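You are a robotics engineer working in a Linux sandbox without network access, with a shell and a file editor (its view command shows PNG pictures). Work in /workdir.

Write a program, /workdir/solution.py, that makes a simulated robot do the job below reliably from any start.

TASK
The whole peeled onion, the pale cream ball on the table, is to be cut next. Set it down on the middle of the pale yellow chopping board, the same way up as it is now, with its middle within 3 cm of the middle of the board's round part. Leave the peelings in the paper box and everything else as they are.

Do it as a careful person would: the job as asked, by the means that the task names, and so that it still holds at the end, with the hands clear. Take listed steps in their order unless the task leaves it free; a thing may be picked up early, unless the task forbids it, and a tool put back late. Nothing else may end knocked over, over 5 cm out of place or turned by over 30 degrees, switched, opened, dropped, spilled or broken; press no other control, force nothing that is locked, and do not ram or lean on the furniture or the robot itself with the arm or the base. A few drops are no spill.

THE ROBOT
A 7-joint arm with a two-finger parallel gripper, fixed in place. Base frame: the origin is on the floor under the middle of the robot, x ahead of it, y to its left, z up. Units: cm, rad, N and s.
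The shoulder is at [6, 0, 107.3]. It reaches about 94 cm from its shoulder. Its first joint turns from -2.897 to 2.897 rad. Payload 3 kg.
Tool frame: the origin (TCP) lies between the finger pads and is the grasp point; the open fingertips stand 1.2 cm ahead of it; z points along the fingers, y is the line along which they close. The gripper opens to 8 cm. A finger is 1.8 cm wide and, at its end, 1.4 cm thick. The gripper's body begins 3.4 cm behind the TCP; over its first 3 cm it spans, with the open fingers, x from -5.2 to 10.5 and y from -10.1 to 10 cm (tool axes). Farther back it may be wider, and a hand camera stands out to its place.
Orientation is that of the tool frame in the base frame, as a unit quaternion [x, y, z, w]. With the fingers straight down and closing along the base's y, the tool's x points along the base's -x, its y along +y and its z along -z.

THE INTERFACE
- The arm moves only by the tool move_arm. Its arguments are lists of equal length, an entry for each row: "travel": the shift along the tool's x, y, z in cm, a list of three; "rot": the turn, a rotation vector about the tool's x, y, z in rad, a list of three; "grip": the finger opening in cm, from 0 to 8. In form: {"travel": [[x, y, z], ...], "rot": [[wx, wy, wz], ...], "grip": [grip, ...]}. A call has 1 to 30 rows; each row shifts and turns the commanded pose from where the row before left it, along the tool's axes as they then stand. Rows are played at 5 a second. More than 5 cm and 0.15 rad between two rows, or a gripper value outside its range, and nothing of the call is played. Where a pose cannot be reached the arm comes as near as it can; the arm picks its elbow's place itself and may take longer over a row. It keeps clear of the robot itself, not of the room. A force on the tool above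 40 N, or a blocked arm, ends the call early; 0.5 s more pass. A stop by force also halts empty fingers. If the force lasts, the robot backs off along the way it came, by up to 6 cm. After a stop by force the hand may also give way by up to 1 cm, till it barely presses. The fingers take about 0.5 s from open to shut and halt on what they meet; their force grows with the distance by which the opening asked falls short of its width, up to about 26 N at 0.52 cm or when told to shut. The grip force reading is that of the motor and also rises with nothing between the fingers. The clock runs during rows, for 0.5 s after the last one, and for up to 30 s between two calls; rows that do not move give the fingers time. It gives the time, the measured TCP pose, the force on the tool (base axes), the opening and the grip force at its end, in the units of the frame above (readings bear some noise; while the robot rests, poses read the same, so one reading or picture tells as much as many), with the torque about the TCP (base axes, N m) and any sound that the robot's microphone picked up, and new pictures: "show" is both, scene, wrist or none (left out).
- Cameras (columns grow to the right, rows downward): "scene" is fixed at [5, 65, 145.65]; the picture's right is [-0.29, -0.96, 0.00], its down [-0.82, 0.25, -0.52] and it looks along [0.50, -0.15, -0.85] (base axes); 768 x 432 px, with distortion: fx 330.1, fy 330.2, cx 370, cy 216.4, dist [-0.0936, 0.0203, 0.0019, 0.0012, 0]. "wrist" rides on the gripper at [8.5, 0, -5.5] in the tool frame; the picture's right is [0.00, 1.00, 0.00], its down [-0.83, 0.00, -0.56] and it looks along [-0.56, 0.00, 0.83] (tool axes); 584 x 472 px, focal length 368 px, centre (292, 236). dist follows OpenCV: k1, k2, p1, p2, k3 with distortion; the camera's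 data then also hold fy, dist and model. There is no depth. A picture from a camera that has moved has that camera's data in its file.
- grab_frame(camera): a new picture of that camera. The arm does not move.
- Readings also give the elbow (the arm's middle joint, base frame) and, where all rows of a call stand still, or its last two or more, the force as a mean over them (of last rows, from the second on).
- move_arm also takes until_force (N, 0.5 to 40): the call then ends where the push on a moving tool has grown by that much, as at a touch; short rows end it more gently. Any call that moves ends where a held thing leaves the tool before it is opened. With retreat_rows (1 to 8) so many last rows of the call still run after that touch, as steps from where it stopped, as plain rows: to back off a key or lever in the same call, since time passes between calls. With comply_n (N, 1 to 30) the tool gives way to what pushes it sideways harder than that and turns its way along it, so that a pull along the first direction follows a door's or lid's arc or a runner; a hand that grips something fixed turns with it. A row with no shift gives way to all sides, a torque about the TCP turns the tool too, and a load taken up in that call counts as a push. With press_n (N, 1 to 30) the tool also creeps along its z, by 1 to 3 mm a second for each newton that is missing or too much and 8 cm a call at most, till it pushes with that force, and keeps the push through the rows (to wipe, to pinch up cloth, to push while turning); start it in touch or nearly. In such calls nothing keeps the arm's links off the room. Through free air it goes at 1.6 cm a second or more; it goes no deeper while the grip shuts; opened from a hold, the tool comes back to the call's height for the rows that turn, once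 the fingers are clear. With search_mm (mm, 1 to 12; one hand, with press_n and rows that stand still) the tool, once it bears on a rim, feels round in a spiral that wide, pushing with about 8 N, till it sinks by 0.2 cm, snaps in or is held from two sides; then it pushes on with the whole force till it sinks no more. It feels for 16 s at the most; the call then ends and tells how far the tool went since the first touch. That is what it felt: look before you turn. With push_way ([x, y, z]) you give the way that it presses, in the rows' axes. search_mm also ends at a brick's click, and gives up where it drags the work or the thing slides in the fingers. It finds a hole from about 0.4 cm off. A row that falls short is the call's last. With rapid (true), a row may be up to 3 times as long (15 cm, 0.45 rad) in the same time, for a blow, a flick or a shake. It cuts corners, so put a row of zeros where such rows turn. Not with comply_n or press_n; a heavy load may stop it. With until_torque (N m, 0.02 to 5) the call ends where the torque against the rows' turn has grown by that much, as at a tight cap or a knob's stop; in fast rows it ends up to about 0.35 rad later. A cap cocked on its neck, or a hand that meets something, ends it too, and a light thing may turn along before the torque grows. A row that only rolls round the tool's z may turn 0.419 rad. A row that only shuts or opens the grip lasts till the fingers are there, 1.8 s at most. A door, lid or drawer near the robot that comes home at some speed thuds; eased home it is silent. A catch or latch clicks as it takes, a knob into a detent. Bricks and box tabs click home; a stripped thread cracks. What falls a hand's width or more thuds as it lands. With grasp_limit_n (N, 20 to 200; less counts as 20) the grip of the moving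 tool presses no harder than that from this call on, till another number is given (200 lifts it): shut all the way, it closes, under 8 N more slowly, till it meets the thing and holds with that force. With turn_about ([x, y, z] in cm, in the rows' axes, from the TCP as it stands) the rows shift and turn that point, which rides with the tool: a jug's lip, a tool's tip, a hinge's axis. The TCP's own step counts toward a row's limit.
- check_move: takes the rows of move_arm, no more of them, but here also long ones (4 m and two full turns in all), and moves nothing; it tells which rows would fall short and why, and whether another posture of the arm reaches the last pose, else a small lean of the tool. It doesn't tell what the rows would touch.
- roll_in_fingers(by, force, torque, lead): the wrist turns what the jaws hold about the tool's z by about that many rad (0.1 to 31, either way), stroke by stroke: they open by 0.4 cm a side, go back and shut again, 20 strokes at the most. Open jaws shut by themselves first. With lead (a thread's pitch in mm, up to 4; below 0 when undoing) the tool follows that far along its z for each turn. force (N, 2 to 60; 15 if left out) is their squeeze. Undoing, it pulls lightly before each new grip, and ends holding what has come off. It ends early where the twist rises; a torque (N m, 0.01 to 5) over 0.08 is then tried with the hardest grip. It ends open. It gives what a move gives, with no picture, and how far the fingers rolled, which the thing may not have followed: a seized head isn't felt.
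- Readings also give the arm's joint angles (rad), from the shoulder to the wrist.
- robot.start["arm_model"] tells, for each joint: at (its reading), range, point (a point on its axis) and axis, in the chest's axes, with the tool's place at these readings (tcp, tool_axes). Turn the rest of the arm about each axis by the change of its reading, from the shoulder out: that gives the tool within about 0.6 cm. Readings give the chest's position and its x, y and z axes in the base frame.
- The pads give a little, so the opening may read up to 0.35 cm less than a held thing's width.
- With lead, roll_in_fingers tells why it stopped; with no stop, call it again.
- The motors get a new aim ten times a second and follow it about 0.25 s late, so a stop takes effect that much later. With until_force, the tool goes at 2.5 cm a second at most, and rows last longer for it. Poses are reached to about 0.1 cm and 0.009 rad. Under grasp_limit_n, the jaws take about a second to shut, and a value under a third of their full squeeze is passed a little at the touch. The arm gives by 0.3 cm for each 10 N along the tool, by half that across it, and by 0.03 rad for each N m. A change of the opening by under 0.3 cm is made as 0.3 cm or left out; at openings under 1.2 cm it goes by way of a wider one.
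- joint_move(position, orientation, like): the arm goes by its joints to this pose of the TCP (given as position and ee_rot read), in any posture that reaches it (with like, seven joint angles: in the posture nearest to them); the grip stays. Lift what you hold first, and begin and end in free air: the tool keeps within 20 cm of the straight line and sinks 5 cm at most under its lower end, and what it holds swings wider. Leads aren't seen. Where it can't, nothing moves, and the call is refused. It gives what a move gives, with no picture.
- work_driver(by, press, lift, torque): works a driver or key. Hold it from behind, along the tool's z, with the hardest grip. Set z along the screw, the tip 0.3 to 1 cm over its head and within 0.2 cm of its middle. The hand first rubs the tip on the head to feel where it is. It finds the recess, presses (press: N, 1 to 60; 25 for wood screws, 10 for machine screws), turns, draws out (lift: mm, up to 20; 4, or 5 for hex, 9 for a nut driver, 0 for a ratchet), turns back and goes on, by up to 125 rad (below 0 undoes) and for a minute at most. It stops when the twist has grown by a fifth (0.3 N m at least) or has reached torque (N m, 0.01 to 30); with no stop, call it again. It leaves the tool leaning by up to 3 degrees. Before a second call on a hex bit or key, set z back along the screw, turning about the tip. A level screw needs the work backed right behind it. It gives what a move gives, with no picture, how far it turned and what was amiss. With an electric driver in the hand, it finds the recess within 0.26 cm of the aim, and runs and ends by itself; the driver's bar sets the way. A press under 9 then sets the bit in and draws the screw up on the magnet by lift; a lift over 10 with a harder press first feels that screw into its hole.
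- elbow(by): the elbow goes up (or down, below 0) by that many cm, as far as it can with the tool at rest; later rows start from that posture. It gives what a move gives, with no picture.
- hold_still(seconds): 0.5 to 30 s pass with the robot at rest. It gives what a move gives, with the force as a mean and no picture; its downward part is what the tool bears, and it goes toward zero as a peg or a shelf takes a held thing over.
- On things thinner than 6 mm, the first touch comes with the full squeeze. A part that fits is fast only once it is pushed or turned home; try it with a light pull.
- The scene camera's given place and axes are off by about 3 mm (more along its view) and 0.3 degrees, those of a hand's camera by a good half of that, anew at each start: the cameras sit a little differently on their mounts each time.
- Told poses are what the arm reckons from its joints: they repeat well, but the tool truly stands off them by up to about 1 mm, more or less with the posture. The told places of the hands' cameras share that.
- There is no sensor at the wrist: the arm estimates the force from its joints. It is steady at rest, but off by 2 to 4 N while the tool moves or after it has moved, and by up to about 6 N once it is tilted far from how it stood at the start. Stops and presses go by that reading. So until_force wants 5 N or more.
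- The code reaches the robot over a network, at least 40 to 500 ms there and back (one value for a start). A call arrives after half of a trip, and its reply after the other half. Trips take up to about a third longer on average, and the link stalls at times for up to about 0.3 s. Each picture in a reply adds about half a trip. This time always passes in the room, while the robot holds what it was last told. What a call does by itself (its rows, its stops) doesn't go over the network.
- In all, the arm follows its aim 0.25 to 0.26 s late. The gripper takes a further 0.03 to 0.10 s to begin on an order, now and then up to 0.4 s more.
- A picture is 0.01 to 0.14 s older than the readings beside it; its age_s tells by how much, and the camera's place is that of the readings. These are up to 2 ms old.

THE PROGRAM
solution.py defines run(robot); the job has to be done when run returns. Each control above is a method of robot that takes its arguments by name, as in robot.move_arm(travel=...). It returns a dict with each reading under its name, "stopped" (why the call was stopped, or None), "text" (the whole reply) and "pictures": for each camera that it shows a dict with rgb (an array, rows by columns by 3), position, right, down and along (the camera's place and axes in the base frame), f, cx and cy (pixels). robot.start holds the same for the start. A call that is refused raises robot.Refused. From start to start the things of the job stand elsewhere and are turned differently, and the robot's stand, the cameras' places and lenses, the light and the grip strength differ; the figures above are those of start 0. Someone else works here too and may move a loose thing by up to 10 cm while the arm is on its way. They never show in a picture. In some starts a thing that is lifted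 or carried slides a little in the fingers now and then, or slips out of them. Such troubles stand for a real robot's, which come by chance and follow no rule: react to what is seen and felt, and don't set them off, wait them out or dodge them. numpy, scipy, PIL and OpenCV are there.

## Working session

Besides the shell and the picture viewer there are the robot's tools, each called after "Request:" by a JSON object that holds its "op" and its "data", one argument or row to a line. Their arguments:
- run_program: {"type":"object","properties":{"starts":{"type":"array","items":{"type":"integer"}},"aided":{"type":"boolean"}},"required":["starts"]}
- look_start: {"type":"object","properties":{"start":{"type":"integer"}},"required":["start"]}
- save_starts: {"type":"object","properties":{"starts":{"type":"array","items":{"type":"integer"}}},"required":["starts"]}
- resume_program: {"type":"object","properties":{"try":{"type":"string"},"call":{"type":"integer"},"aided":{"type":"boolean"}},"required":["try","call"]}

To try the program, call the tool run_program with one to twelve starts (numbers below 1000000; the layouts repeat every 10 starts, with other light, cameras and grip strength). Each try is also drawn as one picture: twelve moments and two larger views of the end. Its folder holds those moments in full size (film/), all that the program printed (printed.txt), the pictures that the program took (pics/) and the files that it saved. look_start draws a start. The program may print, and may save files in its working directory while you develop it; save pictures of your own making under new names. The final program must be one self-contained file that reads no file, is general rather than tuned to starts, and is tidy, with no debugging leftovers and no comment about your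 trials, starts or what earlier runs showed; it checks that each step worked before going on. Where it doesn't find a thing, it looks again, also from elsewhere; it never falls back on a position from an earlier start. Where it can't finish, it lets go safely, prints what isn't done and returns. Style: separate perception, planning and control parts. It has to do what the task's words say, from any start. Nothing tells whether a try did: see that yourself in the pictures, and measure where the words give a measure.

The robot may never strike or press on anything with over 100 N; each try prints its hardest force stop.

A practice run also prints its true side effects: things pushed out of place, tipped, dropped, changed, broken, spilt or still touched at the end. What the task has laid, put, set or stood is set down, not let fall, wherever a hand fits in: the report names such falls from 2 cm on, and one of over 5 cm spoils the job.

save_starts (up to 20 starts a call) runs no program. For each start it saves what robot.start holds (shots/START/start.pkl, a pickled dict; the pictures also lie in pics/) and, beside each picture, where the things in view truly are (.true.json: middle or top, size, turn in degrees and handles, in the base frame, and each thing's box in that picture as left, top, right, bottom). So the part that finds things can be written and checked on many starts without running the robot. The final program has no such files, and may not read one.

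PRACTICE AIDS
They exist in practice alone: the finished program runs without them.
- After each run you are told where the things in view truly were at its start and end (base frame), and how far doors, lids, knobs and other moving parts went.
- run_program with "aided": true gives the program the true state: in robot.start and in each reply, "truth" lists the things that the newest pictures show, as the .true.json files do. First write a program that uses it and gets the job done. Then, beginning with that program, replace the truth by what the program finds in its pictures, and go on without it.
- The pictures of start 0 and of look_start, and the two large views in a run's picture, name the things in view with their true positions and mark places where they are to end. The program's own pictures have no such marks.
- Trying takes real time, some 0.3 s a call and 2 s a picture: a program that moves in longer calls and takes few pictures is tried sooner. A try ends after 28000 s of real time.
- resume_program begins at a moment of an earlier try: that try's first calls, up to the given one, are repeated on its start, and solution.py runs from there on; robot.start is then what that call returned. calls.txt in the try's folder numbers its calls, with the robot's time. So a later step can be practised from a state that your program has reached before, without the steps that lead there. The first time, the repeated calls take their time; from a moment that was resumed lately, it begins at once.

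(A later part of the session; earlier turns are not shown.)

View /tmp/on.png

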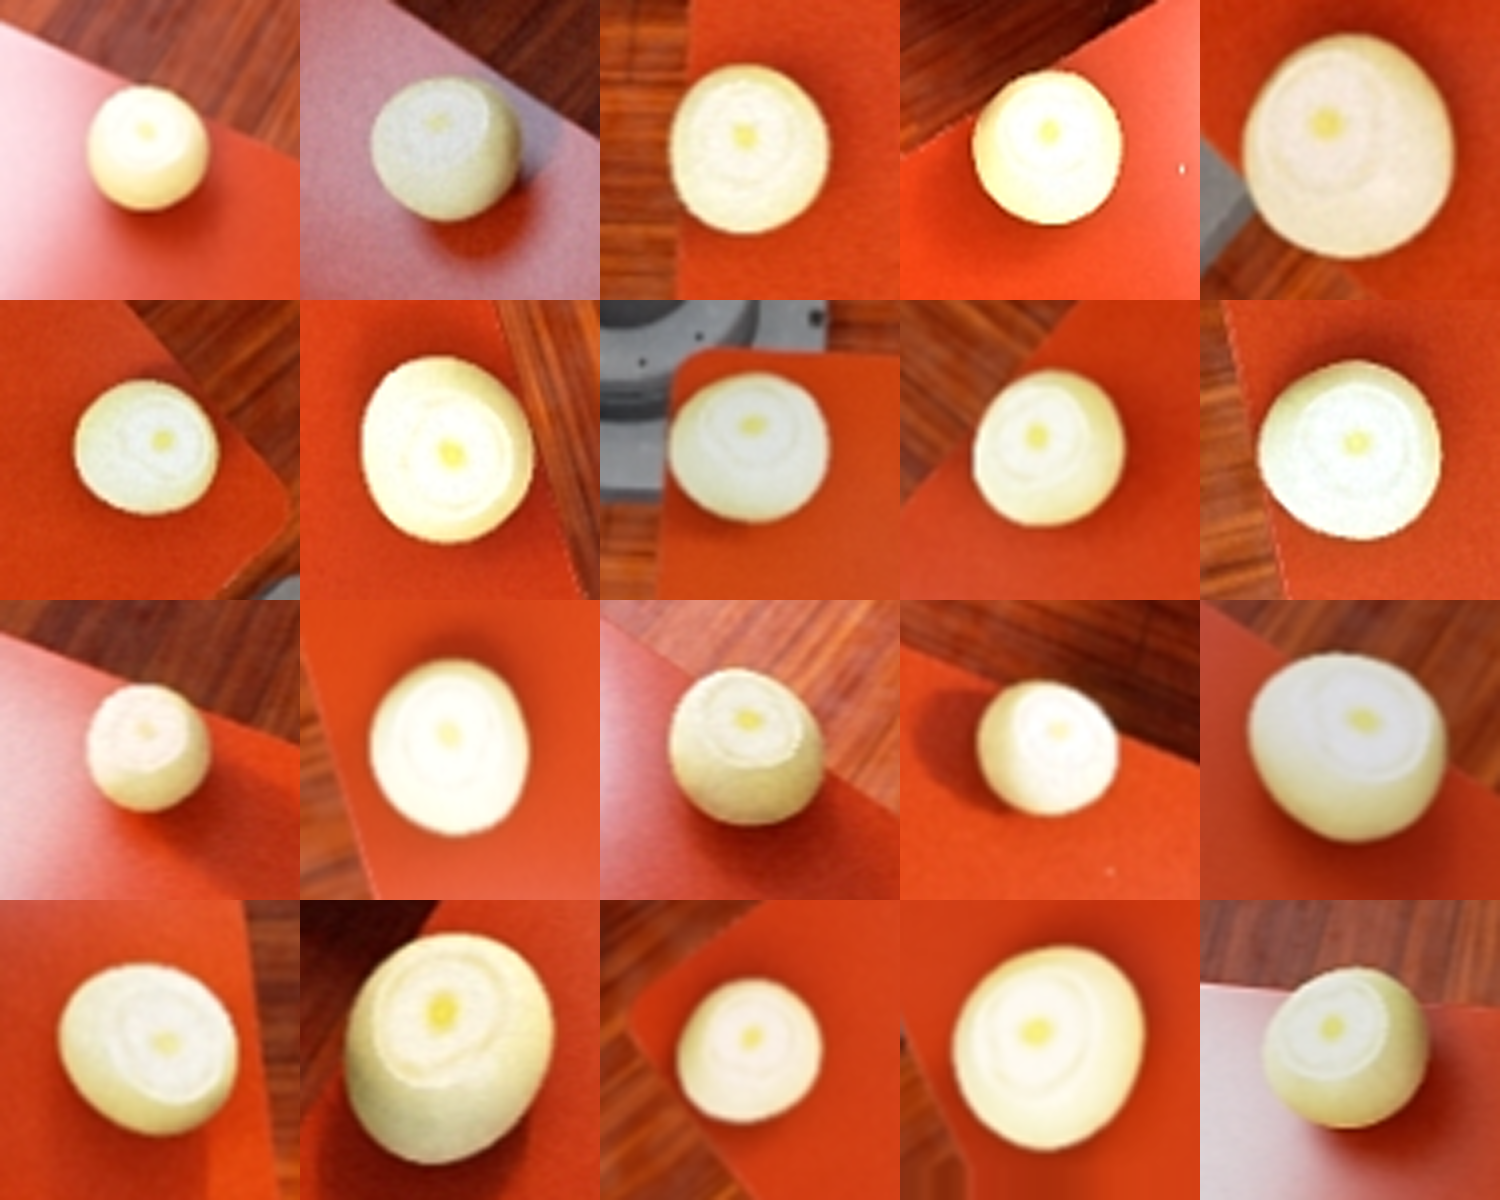

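View /tmp/w.png

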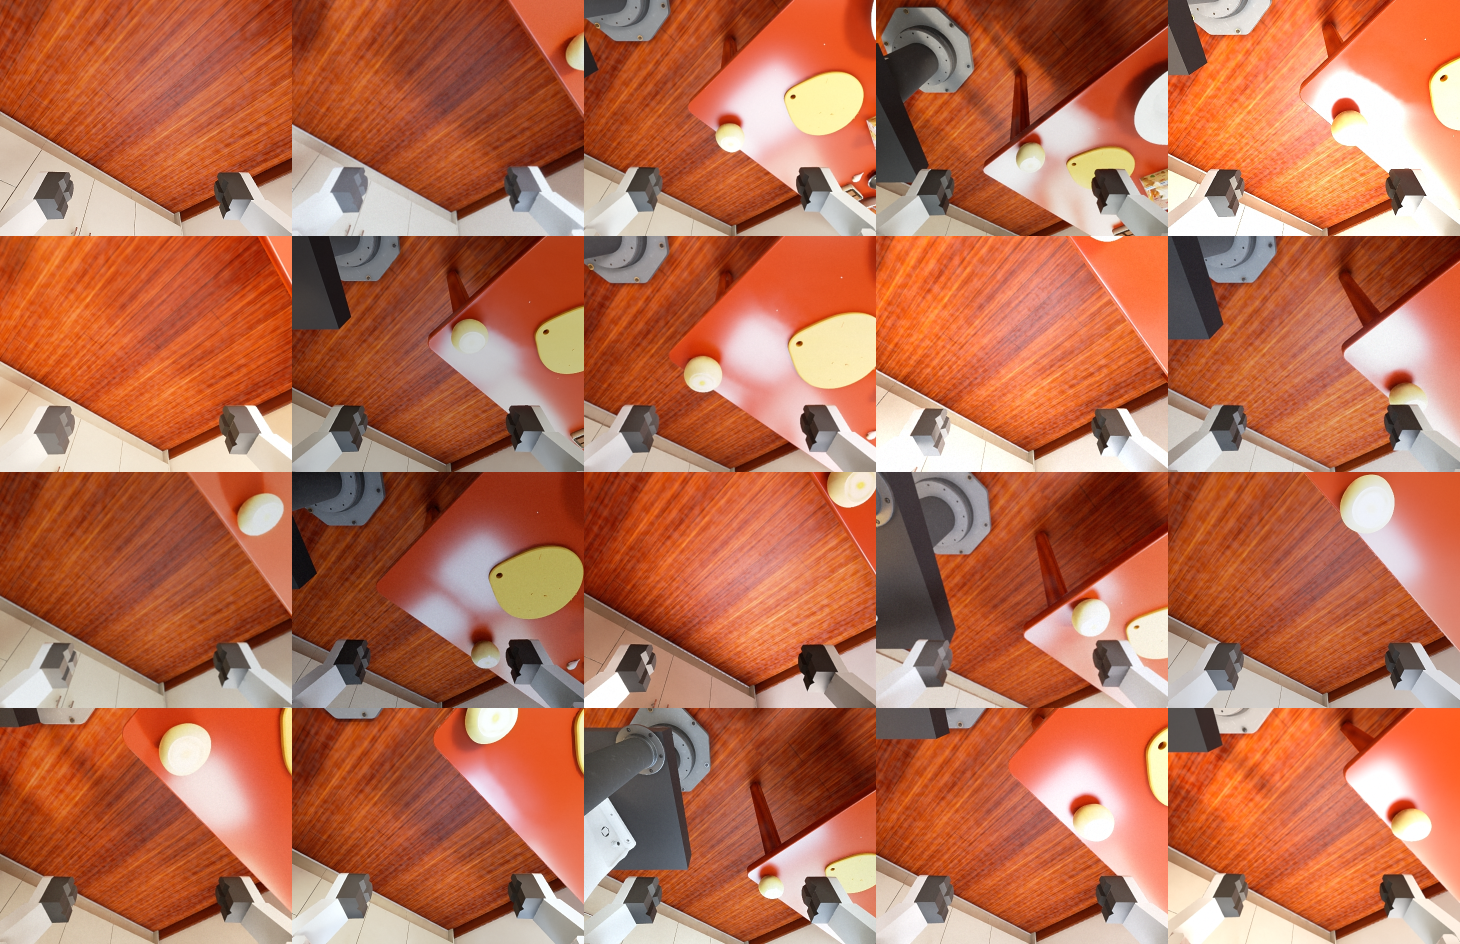

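```bash
cd /workdir; mkdir -p dev; cat > solution.py <<'EOF'
import numpy as np, pickle
from scipy.spatial.transform import Rotation as Rot

def down(yaw, tilt=0.0):
    base = Rot.from_matrix(np.diag([-1.0, 1.0, -1.0]))
    return Rot.from_euler('z', yaw) * base * Rot.from_euler('y', tilt)

class Arm:
    def __init__(s, robot):
        s.r = robot; s.last = robot.start; s.grip = 8.0; s.log=[]
    @property
    def p(s): return np.array(s.last['position'])
    @property
    def R(s): return Rot.from_quat(s.last['ee_rot'])
    def go(s, p, R=None, step=3.5, tag='', **kw):
        R = s.R if R is None else R
        p0, R0 = s.p, s.R
        d = np.array(p) - p0; w = (R0.inv()*R).as_rotvec()
        n = int(np.clip(np.ceil(max(np.linalg.norm(d)/step, np.linalg.norm(w)/0.14)), 1, 30))
        tr=[];ro=[]
        for i in range(n):
            Ri = R0*Rot.from_rotvec(w*i/n)
            tr.append(Ri.inv().apply(d/n).tolist()); ro.append((w/n).tolist())
        if 'until_force' not in kw and n<29:
            tr+= [[0,0,0]]; ro+=[[0,0,0]]
        s.last = s.r.move_arm(travel=tr, rot=ro, grip=[s.grip]*len(tr), **kw)
        s.rep(tag, p)
    def rep(s, tag, p=None):
        l=s.last
        print(tag, None if p is None else np.round(p,2), l['position'], l['stopped'], l['ft_force'], l['opening'], l['grasp_force'], l['joint angles'], l['time_s'])
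        if l.get('truth'): print('    ', [(t['name'],t.get('centre',t.get('top')),t.get('yaw'),t.get('tilt')) for t in (l['truth']['things'] if isinstance(l['truth'],dict) else l['truth'])])
        s.log.append((tag, dict(l)))
    def set_grip(s, g, n=3, **kw):
        s.grip=g
        s.last = s.r.move_arm(travel=[[0,0,0]]*n, rot=[[0,0,0]]*n, grip=[g]*n, **kw)
        s.rep('grip'); print(s.last['text'])

def things(l):
    t=l['truth']
    return t['things'] if isinstance(t,dict) else t

def run(robot):
    a = Arm(robot)
    print(robot.start['truth'])
    T = things(robot.start)
    on = [t for t in T if t['name']=='peeled onion'][0]
    bd = [t for t in T if 'top' in t][0]
    o = np.array(on['centre']); b=np.array(bd['top'])
    rad = np.arctan2(o[1], o[0]-6)
    def view(c, yaw, tilt, dist, off, tag):
        R = down(yaw, tilt)
        ang = np.radians(34)+off
        ray = R.apply([-np.sin(ang),0,np.cos(ang)])
        cam = c - dist*ray
        a.go(cam - R.apply([8.5,0,-5.5]), R, tag=tag, show='wrist')
    view(b, rad, 0.35, 30, -0.15, 'board')
    view(o, rad, 0.4, 22, -0.19, 'top')
    view(o, rad, 0.0, 22, 0, 'obl')
    view(o, rad+1.57, 0.0, 22, 0, 'obl2')
    a.last = robot.grab_frame(camera='scene') | {} if False else a.last
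    on = [t for t in things(a.last) if t['name']=='peeled onion'][0]
    o = np.array(on['centre'])
    yaw = np.radians(on['yaw'])
    yaw = (yaw - (rad+0.5) + np.pi/2) % np.pi - np.pi/2 + rad+0.5
    a.go(o+[0,0,10], down(yaw), tag='hover10', show='wrist')
    a.go(o+[0,0,5.5], down(yaw), tag='hover5', show='both')
    on = [t for t in things(a.last) if t['name']=='peeled onion'][0]
    o = np.array(on['centre'])
    a.go(o+[0,0,5.5], down(yaw), tag='hover5b')
    a.go(o+[0,0,0.2], down(yaw), step=1, tag='down', until_force=6, show='wrist')
    a.set_grip(0, show='wrist')
    a.go(o+[0,0,3.5], down(yaw), step=1, tag='lift', show='both')
    a.go([b[0],b[1],o[2]+3.5], down(yaw), step=2, tag='carry', show='both')
    a.go([b[0],b[1],o[2]+0.5], down(yaw), step=0.5, tag='set', until_force=6, show='wrist')
    a.set_grip(8)
    a.go(a.p+[0,0,10], step=2, tag='up', show='wrist')
    view(b, rad, 0.35, 30, -0.15, 'final')
    pickle.dump(a.log, open('log.pkl','wb'))
EOF
```

```text
(no output)
```

Request:
{"op": "run_program", "data": {
  "starts": [0,4],
  "aided": true
}}

```text
start 0: the program ran to its end; ended at 36 s after 15 calls; force stops 0; side effects: none; picture: runs/002_start0/film.png
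truly, at the start (base frame, cm): peeled onion middle [37.9, 55.2, 74.9], turned 151.0 degrees; bamboo chopping board top [23.5, 70.0, 73.0], turned -135.0 degrees
truly, at the end (base frame, cm): peeled onion middle [23.6, 70.1, 75.9], turned 151.0 degrees; bamboo chopping board middle [23.5, 68.5, 72.5], turned -109.0 degrees; carrot peeling middle [27.7, 83.9, 74.3], turned -134.0 degrees; carrot peeling middle [28.9, 84.0, 74.6], turned -131.0 degrees; onion skin middle [29.8, 85.8, 74.4], turned -135.0 degrees; onion skin middle [32.3, 86.1, 75.1], turned -139.0 degrees; outer onion layer middle [26.9, 87.3, 75.1], turned -135.0 degrees; onion skin middle [25.3, 88.3, 73.7], turned -135.0 degrees; folded paper box middle [30.8, 89.4, 74.0], turned -146.0 degrees; onion end middle [36.1, 89.7, 72.6], turned -115.0 degrees; curry plate middle [0.7, 79.2, 74.2], turned -135.0 degrees; onion end middle [33.2, 94.2, 73.2], turned 65.0 degrees; spoon middle [14.1, 95.5, 72.9], turned -130.0 degrees; garlic skin middle [50.0, 88.5, 72.6], turned -125.0 degrees; garlic clove in its skin middle [51.1, 87.8, 72.7], turned -125.0 degrees; garlic skin middle [41.2, 98.5, 72.6], turned -55.0 degrees
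 0), ('onion end', [36.1, 89.7, 72.6], -115.0, 0), ('curry plate', [0.7, 79.2, 74.2], -135.0, 0), ('spoon', [14.1, 95.5, 72.9], -130.0, 0), ('onion end', [33.2, 94.2, 73.2], 65.0, 0)]
time_s: 31.1
position: [23.58, 70.01, 76.07]
ee_rot: [0.968, -0.25, -0.001, 0.0]
ft_force: [-1.1, 0.3, 1.8]
mean force: [-1.16, 0.29, 1.77]
ft_torque: [-0.12, -0.13, 0.06]
opening: 8.0
grasp_force: 0.0
joint angles: [0.984, 1.035, 0.443, 1.382, -0.517, 0.841, -1.049]
elbow: [20.18, 27.8, 116.99]
joints allow a turn about the tool's z of: [3.665, -2.793]
chest position: [0.02, -0.0, 107.28]
chest axes: [[1.0, 0.0, 0.0], [0.0, 1.0, 0.0], [0.0, 0.0, 1.0]]
up [23.58 70.01 86.07] [23.55, 70.04, 86.08] None [-0.6, 0.2, 0.2] 8.0 0.1 [0.941, 0.857, 0.508, 1.438, -0.461, 0.967, -1.072] 33.0
     [('peeled onion', [23.6, 70.1, 75.9], 151.0, 0), ('bamboo chopping board', [23.5, 68.5, 72.5], -109.0, 0), ('carrot crumb', [17.0, 67.8, 73.1], -135.0, 0), ('carrot peeling', [27.7, 83.9, 74.3], -134.0, 2), ('onion skin', [29.8, 85.8, 74.4], -135.0, 0), ('onion skin', [32.3, 86.1, 75.1], -139.0, 9), ('onion skin', [25.3, 88.3, 73.7], -135.0, 0), ('outer onion layer', [26.9, 87.3, 75.1], -135.0, 0), ('folded paper box', [30.8, 89.4, 74.0], -146.0, 0), ('onion end', [36.1, 89.7, 72.6], -115.0, 0), ('curry plate', [0.7, 79.2, 74.2], -135.0, 0), ('spoon', [14.1, 95.5, 72.9], -130.0, 0), ('onion end', [33.2, 94.2, 73.2], 65.0, 0), ('garlic skin', [50.0, 88.5, 72.6], -125.0, 95), ('garlic skin', [41.2, 98.5, 72.6], -55.0, 95), ('peeled garlic clove', [50.1, 94.2, 72.9], -22.0, 7)]
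final [25.15 72.86 94.79] [24.64, 71.97, 92.49] None [-1.1, -0.4, 0.3] 8.0 0.1 [1.253, 1.255, 0.26, 0.398, -0.223, 1.775, -0.094] 36.0
     [('peeled onion', [23.6, 70.1, 75.9], 151.0, 0), ('bamboo chopping board', [23.5, 68.5, 72.5], -109.0, 0), ('carrot crumb', [17.0, 67.8, 73.1], -135.0, 0), ('carrot peeling', [27.7, 83.9, 74.3], -134.0, 2), ('carrot peeling', [28.9, 84.0, 74.6], -131.0, 4), ('onion skin', [29.8, 85.8, 74.4], -135.0, 0), ('onion skin', [32.3, 86.1, 75.1], -139.0, 9), ('outer onion layer', [26.9, 87.3, 75.1], -135.0, 0), ('onion skin', [25.3, 88.3, 73.7], -135.0, 0), ('folded paper box', [30.8, 89.4, 74.0], -146.0, 0), ('onion end', [36.1, 89.7, 72.6], -115.0, 0), ('curry plate', [0.7, 79.2, 74.2], -135.0, 0), ('onion end', [33.2, 94.2, 73.2], 65.0, 0), ('spoon', [14.1, 95.5, 72.9], -130.0, 0), ('garlic skin', [50.0, 88.5, 72.6], -125.0, 95), ('garlic clove in its skin', [51.1, 87.8, 72.7], -125.0, 95)]

start 4: the program ran to its end; ended at 37 s after 15 calls; force stops 0; side effects: none; picture: runs/002_start4/film.png
truly, at the start (base frame, cm): peeled onion middle [26.9, 49.0, 74.9], turned -160.0 degrees; bamboo chopping board top [20.0, 73.5, 73.0], turned -135.0 degrees; bamboo chopping board middle [19.9, 72.1, 72.5], turned -109.0 degrees
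truly, at the end (base frame, cm): peeled onion middle [20.0, 74.0, 75.9], turned -159.0 degrees; bamboo chopping board middle [19.9, 72.1, 72.5], turned -109.0 degrees; carrot crumb middle [13.5, 71.3, 73.1], turned -135.0 degrees; carrot peeling middle [24.2, 87.4, 74.3], turned -134.0 degrees; carrot peeling middle [25.3, 87.5, 74.6], turned -131.0 degrees; onion skin middle [26.3, 89.4, 74.4], turned -135.0 degrees; onion skin middle [28.8, 89.6, 75.1], turned -139.0 degrees; outer onion layer middle [23.4, 90.8, 75.1], turned -135.0 degrees; onion skin middle [21.8, 91.9, 73.7], turned -135.0 degrees; folded paper box middle [27.3, 92.9, 74.0], turned -146.0 degrees; onion end middle [32.5, 93.3, 72.6], turned -115.0 degrees; curry plate middle [-2.8, 82.7, 74.2], turned -135.0 degrees; onion end middle [29.7, 97.7, 73.2], turned 65.0 degrees; spoon middle [10.6, 99.0, 72.9], turned -130.0 degrees; garlic skin middle [46.5, 92.1, 72.6], turned -125.0 degrees; garlic clove in its skin middle [47.5, 91.4, 72.7], turned -125.0 degrees
], 65.0, 0), ('garlic skin', [37.7, 102.0, 72.6], -55.0, 95), ('garlic clove in its skin', [38.7, 102.7, 72.7], -55.0, 95), ('small black dish', [47.0, 99.4, 73.0], -135.0, 0)]
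time_s: 33.2
position: [20.02, 73.56, 76.2]
ee_rot: [-0.174, 0.985, 0.002, -0.001]
ft_force: [0.2, 1.1, -1.6]
mean force: [0.18, 0.87, -1.85]
ft_torque: [-0.02, -0.06, 0.1]
opening: 8.0
grasp_force: 0.3
joint angles: [1.424, 1.054, -0.061, 1.23, 0.077, 0.855, 0.997]
elbow: [11.1, 31.1, 115.7]
joints allow a turn about the tool's z of: [1.222, -5.061]
chest position: [-0.01, 0.01, 107.31]
chest axes: [[1.0, 0.0, 0.0], [0.0, 1.0, 0.0], [0.0, 0.0, 1.0]]
up [20.02 73.56 86.2 ] [20.06, 73.54, 86.17] None [0.1, 0.2, -0.4] 8.0 0.1 [1.426, 0.876, -0.063, 1.281, 0.061, 0.988, 1.002] 35.1
     [('peeled onion', [20.0, 74.0, 75.9], -159.0, 0), ('bamboo chopping board', [19.9, 72.1, 72.5], -109.0, 0), ('carrot crumb', [13.5, 71.3, 73.1], -135.0, 0), ('carrot peeling', [24.2, 87.4, 74.3], -134.0, 2), ('carrot peeling', [25.3, 87.5, 74.6], -131.0, 4), ('onion skin', [26.3, 89.4, 74.4], -135.0, 0), ('onion skin', [28.8, 89.6, 75.1], -139.0, 9), ('onion skin', [21.8, 91.9, 73.7], -135.0, 0), ('outer onion layer', [23.4, 90.8, 75.1], -135.0, 0), ('folded paper box', [27.3, 92.9, 74.0], -146.0, 0), ('onion end', [32.5, 93.3, 72.6], -115.0, 0), ('curry plate', [-2.8, 82.7, 74.2], -135.0, 0), ('spoon', [10.6, 99.0, 72.9], -130.0, 0), ('onion end', [29.7, 97.7, 73.2], 65.0, 0), ('garlic skin', [46.5, 92.1, 72.6], -125.0, 95), ('garlic clove in its skin', [47.5, 91.4, 72.7], -125.0, 95)]
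final [21.29 76.54 94.79] [20.73, 75.08, 91.0] None [1.4, 1.3, 0.0] 8.0 0.0 [1.346, 1.251, 0.044, 0.443, 0.031, 1.635, 0.557] 37.0
     [('peeled onion', [20.0, 74.0, 75.9], -159.0, 0), ('bamboo chopping board', [19.9, 72.1, 72.5], -109.0, 0), ('carrot crumb', [13.5, 71.3, 73.1], -135.0, 0), ('carrot peeling', [24.2, 87.4, 74.3], -134.0, 2), ('carrot peeling', [25.3, 87.5, 74.6], -131.0, 4), ('onion skin', [26.3, 89.4, 74.4], -135.0, 0), ('onion skin', [28.8, 89.6, 75.1], -139.0, 9), ('outer onion layer', [23.4, 90.8, 75.1], -135.0, 0), ('onion skin', [21.8, 91.9, 73.7], -135.0, 0), ('folded paper box', [27.3, 92.9, 74.0], -146.0, 0), ('onion end', [32.5, 93.3, 72.6], -115.0, 0), ('curry plate', [-2.8, 82.7, 74.2], -135.0, 0), ('onion end', [29.7, 97.7, 73.2], 65.0, 0), ('spoon', [10.6, 99.0, 72.9], -130.0, 0), ('garlic skin', [46.5, 92.1, 72.6], -125.0, 95), ('garlic clove in its skin', [47.5, 91.4, 72.7], -125.0, 95)]
```

```bash
cd /workdir; ls runs/002_start0 runs/002_start0/*/; grep -v '^    ' runs/002_start0/printed.txt | cut -c1-250;  grep -v '^    ' runs/002_start4/printed.txt | cut -c1-250; grep '^    ' runs/002_start4/printed.txt | cut -c1-70; cat runs/002_start0/calls.txt | cut -c1-200
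```

```text
runs/002_start0:
calls.txt
film
film.png
log.pkl
pics
printed.txt
solution.py

runs/002_start0/film/:
00_0s.png
01_7s.png
02_7s.png
03_12s.png
04_15s.png
05_22s.png
06_22s.png
07_24s.png
08_27s.png
09_33s.png
10_33s.png
11_36s.png

runs/002_start0/pics/:
000_scene.json
000_scene.png
000_wrist.json
000_wrist.png
001_wrist.json
001_wrist.png
002_wrist.json
002_wrist.png
004_wrist.json
004_wrist.png
005_wrist.json
005_wrist.png
007_wrist.json
007_wrist.png
008_scene.json
008_scene.png
008_wrist.json
008_wrist.png
010_wrist.json
010_wrist.png
011_wrist.json
011_wrist.png
013_scene.json
013_scene.png
013_wrist.json
013_wrist.png
014_scene.json
014_scene.png
014_wrist.json
014_wrist.png
015_wrist.json
015_wrist.png
017_wrist.json
017_wrist.png
019_wrist.json
019_wrist.png
[{'name': 'peeled onion', 'centre': [37.9, 55.2, 74.9], 'size': [7.5, 7.1, 5.7], 'yaw': 151.0, 'tilt': 0, 'foot_top_z': [72.0, 77.7]}, {'name': 'bamboo chopping board', 'top': [23.5, 70.0, 73.0], 'size': [12.4, 12.4], 'yaw': -135.0}]
board [25.15 72.86 94.79] [26.35, 70.12, 94.97] None [-0.8, -0.1, 2.3] 8.0 0.0 [1.173, 1.204, 0.354, 0.442, -0.232, 1.84, 0.335] 4.5
top [40.71 60.06 88.52] [40.75, 60.01, 88.45] None [-1.7, -0.8, 0.8] 8.0 0.1 [0.918, 0.981, 0.229, 1.004, -0.171, 1.574, 0.077] 7.0
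obl [36.   51.91 87.64] [35.96, 51.9, 87.74] None [-0.4, 1.2, 2.2] 8.0 0.1 [0.778, 0.435, 0.274, 2.032, -0.173, 0.7, 0.112] 8.9
obl2 [41.19 53.29 87.64] [41.22, 53.33, 87.61] None [-0.5, -0.8, 1.3] 8.0 0.0 [0.504, 0.592, 0.525, 1.855, -0.403, 0.803, -1.382] 12.4
hover10 [37.9 55.2 84.9] [37.92, 55.2, 84.94] None [-0.2, -1.1, -0.3] 8.0 0.0 [0.572, 0.639, 0.511, 1.859, -0.44, 0.757, -1.306] 13.9
hover5 [37.9 55.2 80.4] [37.91, 55.2, 80.32] None [-1.3, -0.9, 1.4] 8.0 0.0 [0.602, 0.728, 0.468, 1.84, -0.492, 0.691, -1.285] 15.5
hover5b [37.9 55.2 80.4] [37.86, 55.22, 80.45] None [-0.6, -0.8, 1.4] 8.0 0.0 [0.604, 0.724, 0.468, 1.841, -0.489, 0.693, -1.276] 16.9
down [37.9 55.2 75.1] [37.92, 55.23, 75.11] None [-1.9, -0.3, 2.6] 8.0 0.0 [0.641, 0.836, 0.415, 1.798, -0.539, 0.623, -1.257] 19.9
grip None [37.89, 55.19, 75.07] None [-1.7, -0.2, 2.5] 7.01 26.0 [0.641, 0.838, 0.417, 1.796, -0.539, 0.627, -1.257] 21.6
time_s: 21.6
position: [37.89, 55.19, 75.07]
ee_rot: [0.969, -0.249, -0.001, 0.002]
ft_force: [-1.7, -0.2, 2.5]
mean force: [-1.9, -0.37, 2.69]
ft_torque: [-0.07, -0.2, 0.01]
opening: 7.01
grasp_force: 26.0
joint angles: [0.641, 0.838, 0.417, 1.796, -0.539, 0.627, -1.257]
elbow: [26.91, 19.7, 122.8]
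joints allow a turn about the tool's z of: [4.189, -2.618]
chest position: [0.02, -0.0, 107.28]
chest axes: [[1.0, 0.0, 0.0], [0.0, 1.0, 0.0], [0.0, 0.0, 1.0]]
lift [37.9 55.2 78.4] [37.9, 55.18, 78.41] None [-0.5, -1.1, -1.9] 7.01 26.0 [0.613, 0.764, 0.45, 1.834, -0.515, 0.653, -1.269] 23.5
carry [23.5 70.  78.4] [23.51, 70.07, 78.32] None [0.3, -0.2, -1.2] 7.01 25.9 [0.976, 0.991, 0.457, 1.401, -0.506, 0.866, -1.052] 27.0
set [23.5 70.  75.4] [23.58, 70.01, 76.07] stopped in row 6: the force on the tool changed by as much as was asked; the commanded pose now lies on the row's line, as far along as the tool got [-1.2, 0.4, 2.3] 7.01 26.6 [0.984, 1.035, 0.443, 1.382, -0
grip None [23.58, 70.01, 76.07] None [-1.1, 0.3, 1.8] 8.0 0.0 [0.984, 1.035, 0.443, 1.382, -0.517, 0.841, -1.049] 31.1
time_s: 31.1
position: [23.58, 70.01, 76.07]
ee_rot: [0.968, -0.25, -0.001, 0.0]
ft_force: [-1.1, 0.3, 1.8]
mean force: [-1.16, 0.29, 1.77]
ft_torque: [-0.12, -0.13, 0.06]
opening: 8.0
grasp_force: 0.0
joint angles: [0.984, 1.035, 0.443, 1.382, -0.517, 0.841, -1.049]
elbow: [20.18, 27.8, 116.99]
joints allow a turn about the tool's z of: [3.665, -2.793]
chest position: [0.02, -0.0, 107.28]
chest axes: [[1.0, 0.0, 0.0], [0.0, 1.0, 0.0], [0.0, 0.0, 1.0]]
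up [23.58 70.01 86.07] [23.55, 70.04, 86.08] None [-0.6, 0.2, 0.2] 8.0 0.1 [0.941, 0.857, 0.508, 1.438, -0.461, 0.967, -1.072] 33.0
final [25.15 72.86 94.79] [24.64, 71.97, 92.49] None [-1.1, -0.4, 0.3] 8.0 0.1 [1.253, 1.255, 0.26, 0.398, -0.223, 1.775, -0.094] 36.0
[{'name': 'peeled onion', 'centre': [26.9, 49.0, 74.9], 'size': [7.5, 7.1, 5.7], 'yaw': -160.0, 'tilt': 0, 'foot_top_z': [72.0, 77.7]}, {'name': 'bamboo chopping board', 'top': [20.0, 73.5, 73.0], 'size': [12.4, 12.4], 'yaw': -135.0}, {'name': 'bambo
board [21.29 76.54 94.79] [20.27, 72.1, 95.21] None [1.9, 0.8, -1.3] 8.0 0.0 [1.318, 1.122, 0.105, 0.564, -0.009, 1.754, 0.361] 2.9
top [29.1  54.16 88.52] [29.06, 54.15, 88.48] None [0.0, 0.1, -1.0] 8.0 0.1 [1.122, 0.576, 0.052, 1.693, -0.024, 1.276, 0.016] 5.5
obl [25.41 45.5  87.64] [25.38, 45.6, 87.63] None [0.6, 0.7, -1.2] 8.0 0.1 [1.1, 0.182, 0.068, 2.417, -0.026, 0.545, 0.026] 7.8
obl2 [30.4  47.51 87.64] [30.41, 47.48, 87.62] None [0.0, 0.8, -0.9] 8.0 0.1 [0.86, 0.276, 0.229, 2.279, -0.101, 0.597, -1.574] 12.0
hover10 [26.9 49.  84.9] [26.88, 48.93, 84.88] None [0.9, -0.1, -2.6] 8.0 0.1 [1.292, 0.326, -0.119, 2.292, 0.068, 0.522, 0.77] 16.6
hover5 [26.9 49.  80.4] [26.88, 49.02, 80.47] None [0.7, 0.2, -0.9] 8.0 0.1 [1.269, 0.438, -0.091, 2.265, 0.096, 0.447, 0.747] 18.0
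hover5b [26.9 49.  80.4] [26.9, 48.94, 80.32] None [0.7, -0.4, -0.3] 8.0 0.1 [1.272, 0.438, -0.094, 2.274, 0.094, 0.429, 0.756] 19.3
down [26.9 49.  75.1] [26.88, 49.05, 75.2] None [-0.8, -0.9, -0.8] 8.0 0.0 [1.274, 0.574, -0.087, 2.232, 0.141, 0.337, 0.723] 22.1
grip None [26.88, 49.03, 75.21] None [1.1, 0.9, -0.7] 7.0 41.0 [1.274, 0.574, -0.087, 2.231, 0.138, 0.342, 0.719] 23.7
time_s: 23.7
position: [26.88, 49.03, 75.21]
ee_rot: [-0.174, 0.985, -0.001, 0.0]
ft_force: [1.1, 0.9, -0.7]
mean force: [0.42, 0.02, -0.72]
ft_torque: [-0.03, 0.25, 0.19]
opening: 7.0
grasp_force: 41.0
joint angles: [1.274, 0.574, -0.087, 2.231, 0.138, 0.342, 0.719]
elbow: [13.7, 22.81, 129.4]
joints allow a turn about the tool's z of: [1.92, -5.236]
chest position: [-0.01, 0.01, 107.31]
chest axes: [[1.0, 0.0, 0.0], [0.0, 1.0, 0.0], [0.0, 0.0, 1.0]]
lift [26.9 49.  78.4] [26.92, 48.96, 78.37] None [1.5, 0.9, -4.2] 7.0 41.0 [1.285, 0.49, -0.103, 2.258, 0.12, 0.4, 0.73] 25.6
carry [20.  73.5 78.4] [20.03, 73.62, 78.5] None [-0.2, 0.1, -2.5] 7.0 40.5 [1.428, 1.011, -0.065, 1.25, 0.077, 0.881, 0.995] 29.3
set [20.  73.5 75.4] [20.03, 73.54, 76.21] stopped in row 7: the force on the tool changed by as much as was asked; the commanded pose now lies on the row's line, as far along as the tool got [0.3, 0.8, -3.4] 7.0 41.0 [1.424, 1.054, -0.061, 1.232, 0.
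grip None [20.02, 73.56, 76.2] None [0.2, 1.1, -1.6] 8.0 0.3 [1.424, 1.054, -0.061, 1.23, 0.077, 0.855, 0.997] 33.2
time_s: 33.2
position: [20.02, 73.56, 76.2]
ee_rot: [-0.174, 0.985, 0.002, -0.001]
ft_force: [0.2, 1.1, -1.6]
mean force: [0.18, 0.87, -1.85]
ft_torque: [-0.02, -0.06, 0.1]
opening: 8.0
grasp_force: 0.3
joint angles: [1.424, 1.054, -0.061, 1.23, 0.077, 0.855, 0.997]
elbow: [11.1, 31.1, 115.7]
joints allow a turn about the tool's z of: [1.222, -5.061]
chest position: [-0.01, 0.01, 107.31]
chest axes: [[1.0, 0.0, 0.0], [0.0, 1.0, 0.0], [0.0, 0.0, 1.0]]
up [20.02 73.56 86.2 ] [20.06, 73.54, 86.17] None [0.1, 0.2, -0.4] 8.0 0.1 [1.426, 0.876, -0.063, 1.281, 0.061, 0.988, 1.002] 35.1
final [21.29 76.54 94.79] [20.73, 75.08, 91.0] None [1.4, 1.3, 0.0] 8.0 0.0 [1.346, 1.251, 0.044, 0.443, 0.031, 1.635, 0.557] 37.0
     [('peeled onion', [26.9, 49.0, 74.9], -160.0, 0), ('bamboo choppi
     [('peeled onion', [26.9, 49.0, 74.9], -160.0, 0), ('bamboo choppi
     [('peeled onion', [26.9, 49.0, 74.9], -160.0, 0), ('bamboo choppi
     [('peeled onion', [26.9, 49.0, 74.9], -160.0, 0), ('bamboo choppi
     [('peeled onion', [26.9, 49.0, 74.9], -160.0, 0), ('bamboo choppi
     [('peeled onion', [26.9, 49.0, 74.9], -160.0, 0), ('bamboo choppi
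     [('peeled onion', [26.9, 49.0, 74.9], -160.0, 0), ('bamboo choppi
     [('peeled onion', [26.9, 49.0, 74.9], -160.0, 0), ('bamboo choppi
     [('peeled onion', [26.9, 49.1, 74.9], -160.0, 0), ('bamboo choppi
     [('peeled onion', [27.0, 49.0, 78.0], -160.0, 0), ('bamboo choppi
     [('peeled onion', [20.1, 73.7, 78.2], -160.0, 1), ('bamboo choppi
     [('peeled onion', [20.1, 73.6, 75.9], -160.0, 1), ('bamboo choppi
     [('peeled onion', [20.0, 74.0, 75.9], -159.0, 1), ('bamboo choppi
     [('peeled onion', [20.0, 74.0, 75.9], -159.0, 0), ('bamboo choppi
     [('peeled onion', [20.0, 74.0, 75.9], -159.0, 0), ('bamboo choppi
1 4.5 s move_arm
2 7.0 s move_arm
3 8.9 s move_arm
4 12.4 s move_arm
5 13.9 s move_arm
6 15.5 s move_arm
7 16.9 s move_arm
8 19.9 s move_arm
9 21.6 s move_arm
10 23.5 s move_arm
11 27.0 s move_arm
12 29.4 s move_arm
13 31.1 s move_arm
14 33.0 s move_arm
15 36.0 s move_arm
```

View /workdir/runs/002_start0/film.png

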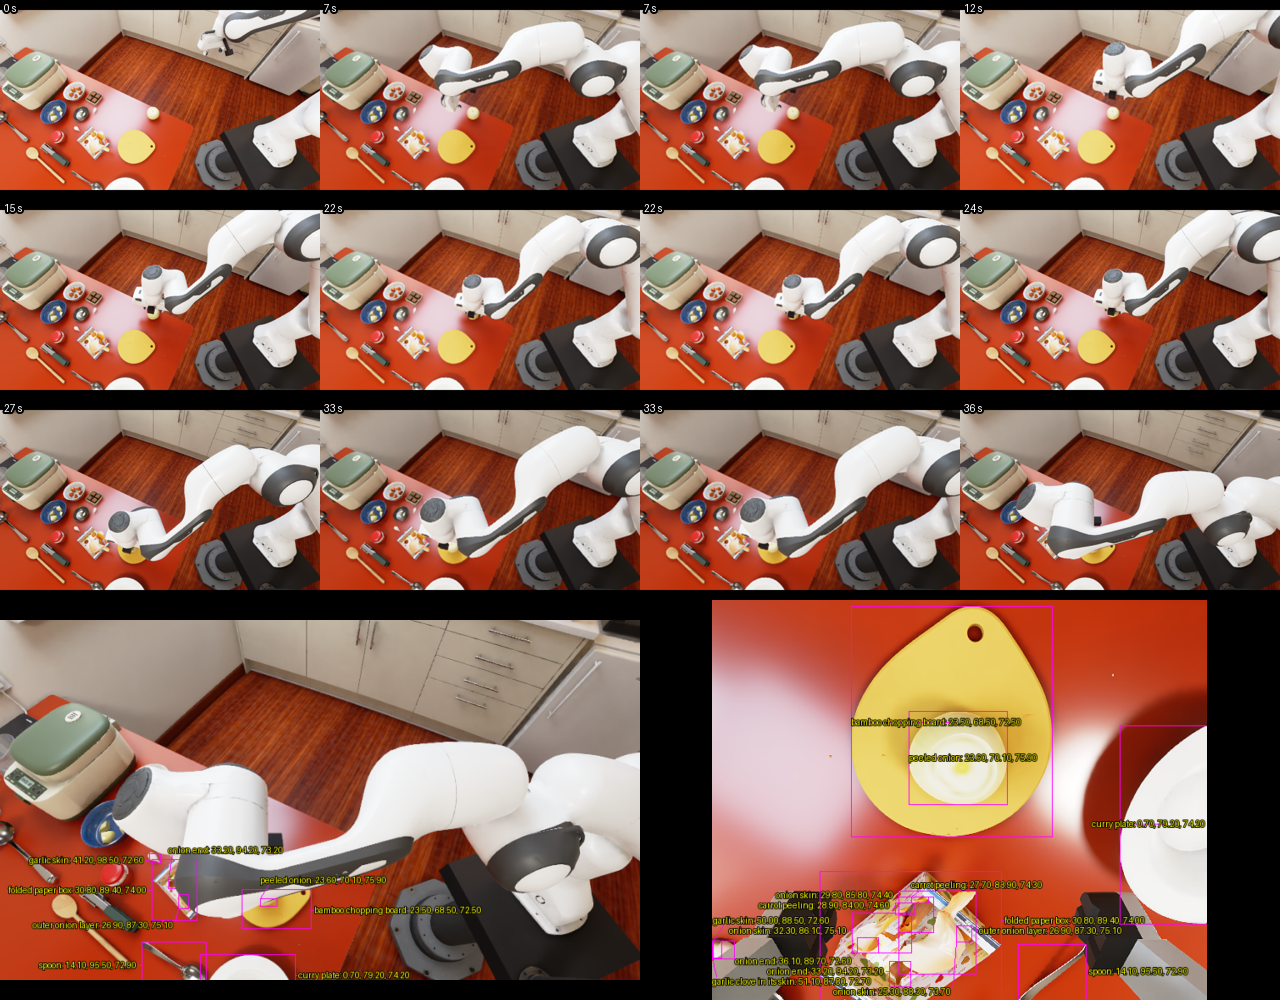

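```bash
cd /workdir; cat > dev/mont.py <<'EOF'
import sys,glob,cv2,numpy as np
def mont(files,out,cols=4,w=438):
    ims=[]
    for f in files:
        im=cv2.imread(f) if isinstance(f,str) else f
        h=int(w*472/584)
        s=min(w/im.shape[1],h/im.shape[0])
        im=cv2.resize(im,None,fx=s,fy=s,interpolation=cv2.INTER_AREA)
        c=np.zeros((h,w,3),np.uint8); c[:min(h,im.shape[0]),:min(w,im.shape[1])]=im[:h,:w]
        if isinstance(f,str): cv2.putText(c,f.split('/')[-3][-10:]+' '+f.split('/')[-1][:9],(4,14),0,0.5,(0,255,0),1)
        ims.append(c)
    while len(ims)%cols: ims.append(ims[0]*0)
    cv2.imwrite(out,np.vstack([np.hstack(ims[i:i+cols]) for i in range(0,len(ims),cols)]))
if __name__=='__main__':
    mont(sys.argv[2:],sys.argv[1])
EOF
python3 dev/mont.py /tmp/a.png $(ls runs/002_start0/pics/*.png | tail -n +3); python3 dev/mont.py /tmp/b.png $(ls runs/002_start4/pics/*.png | tail -n +3)
```

```text
(no output)
```

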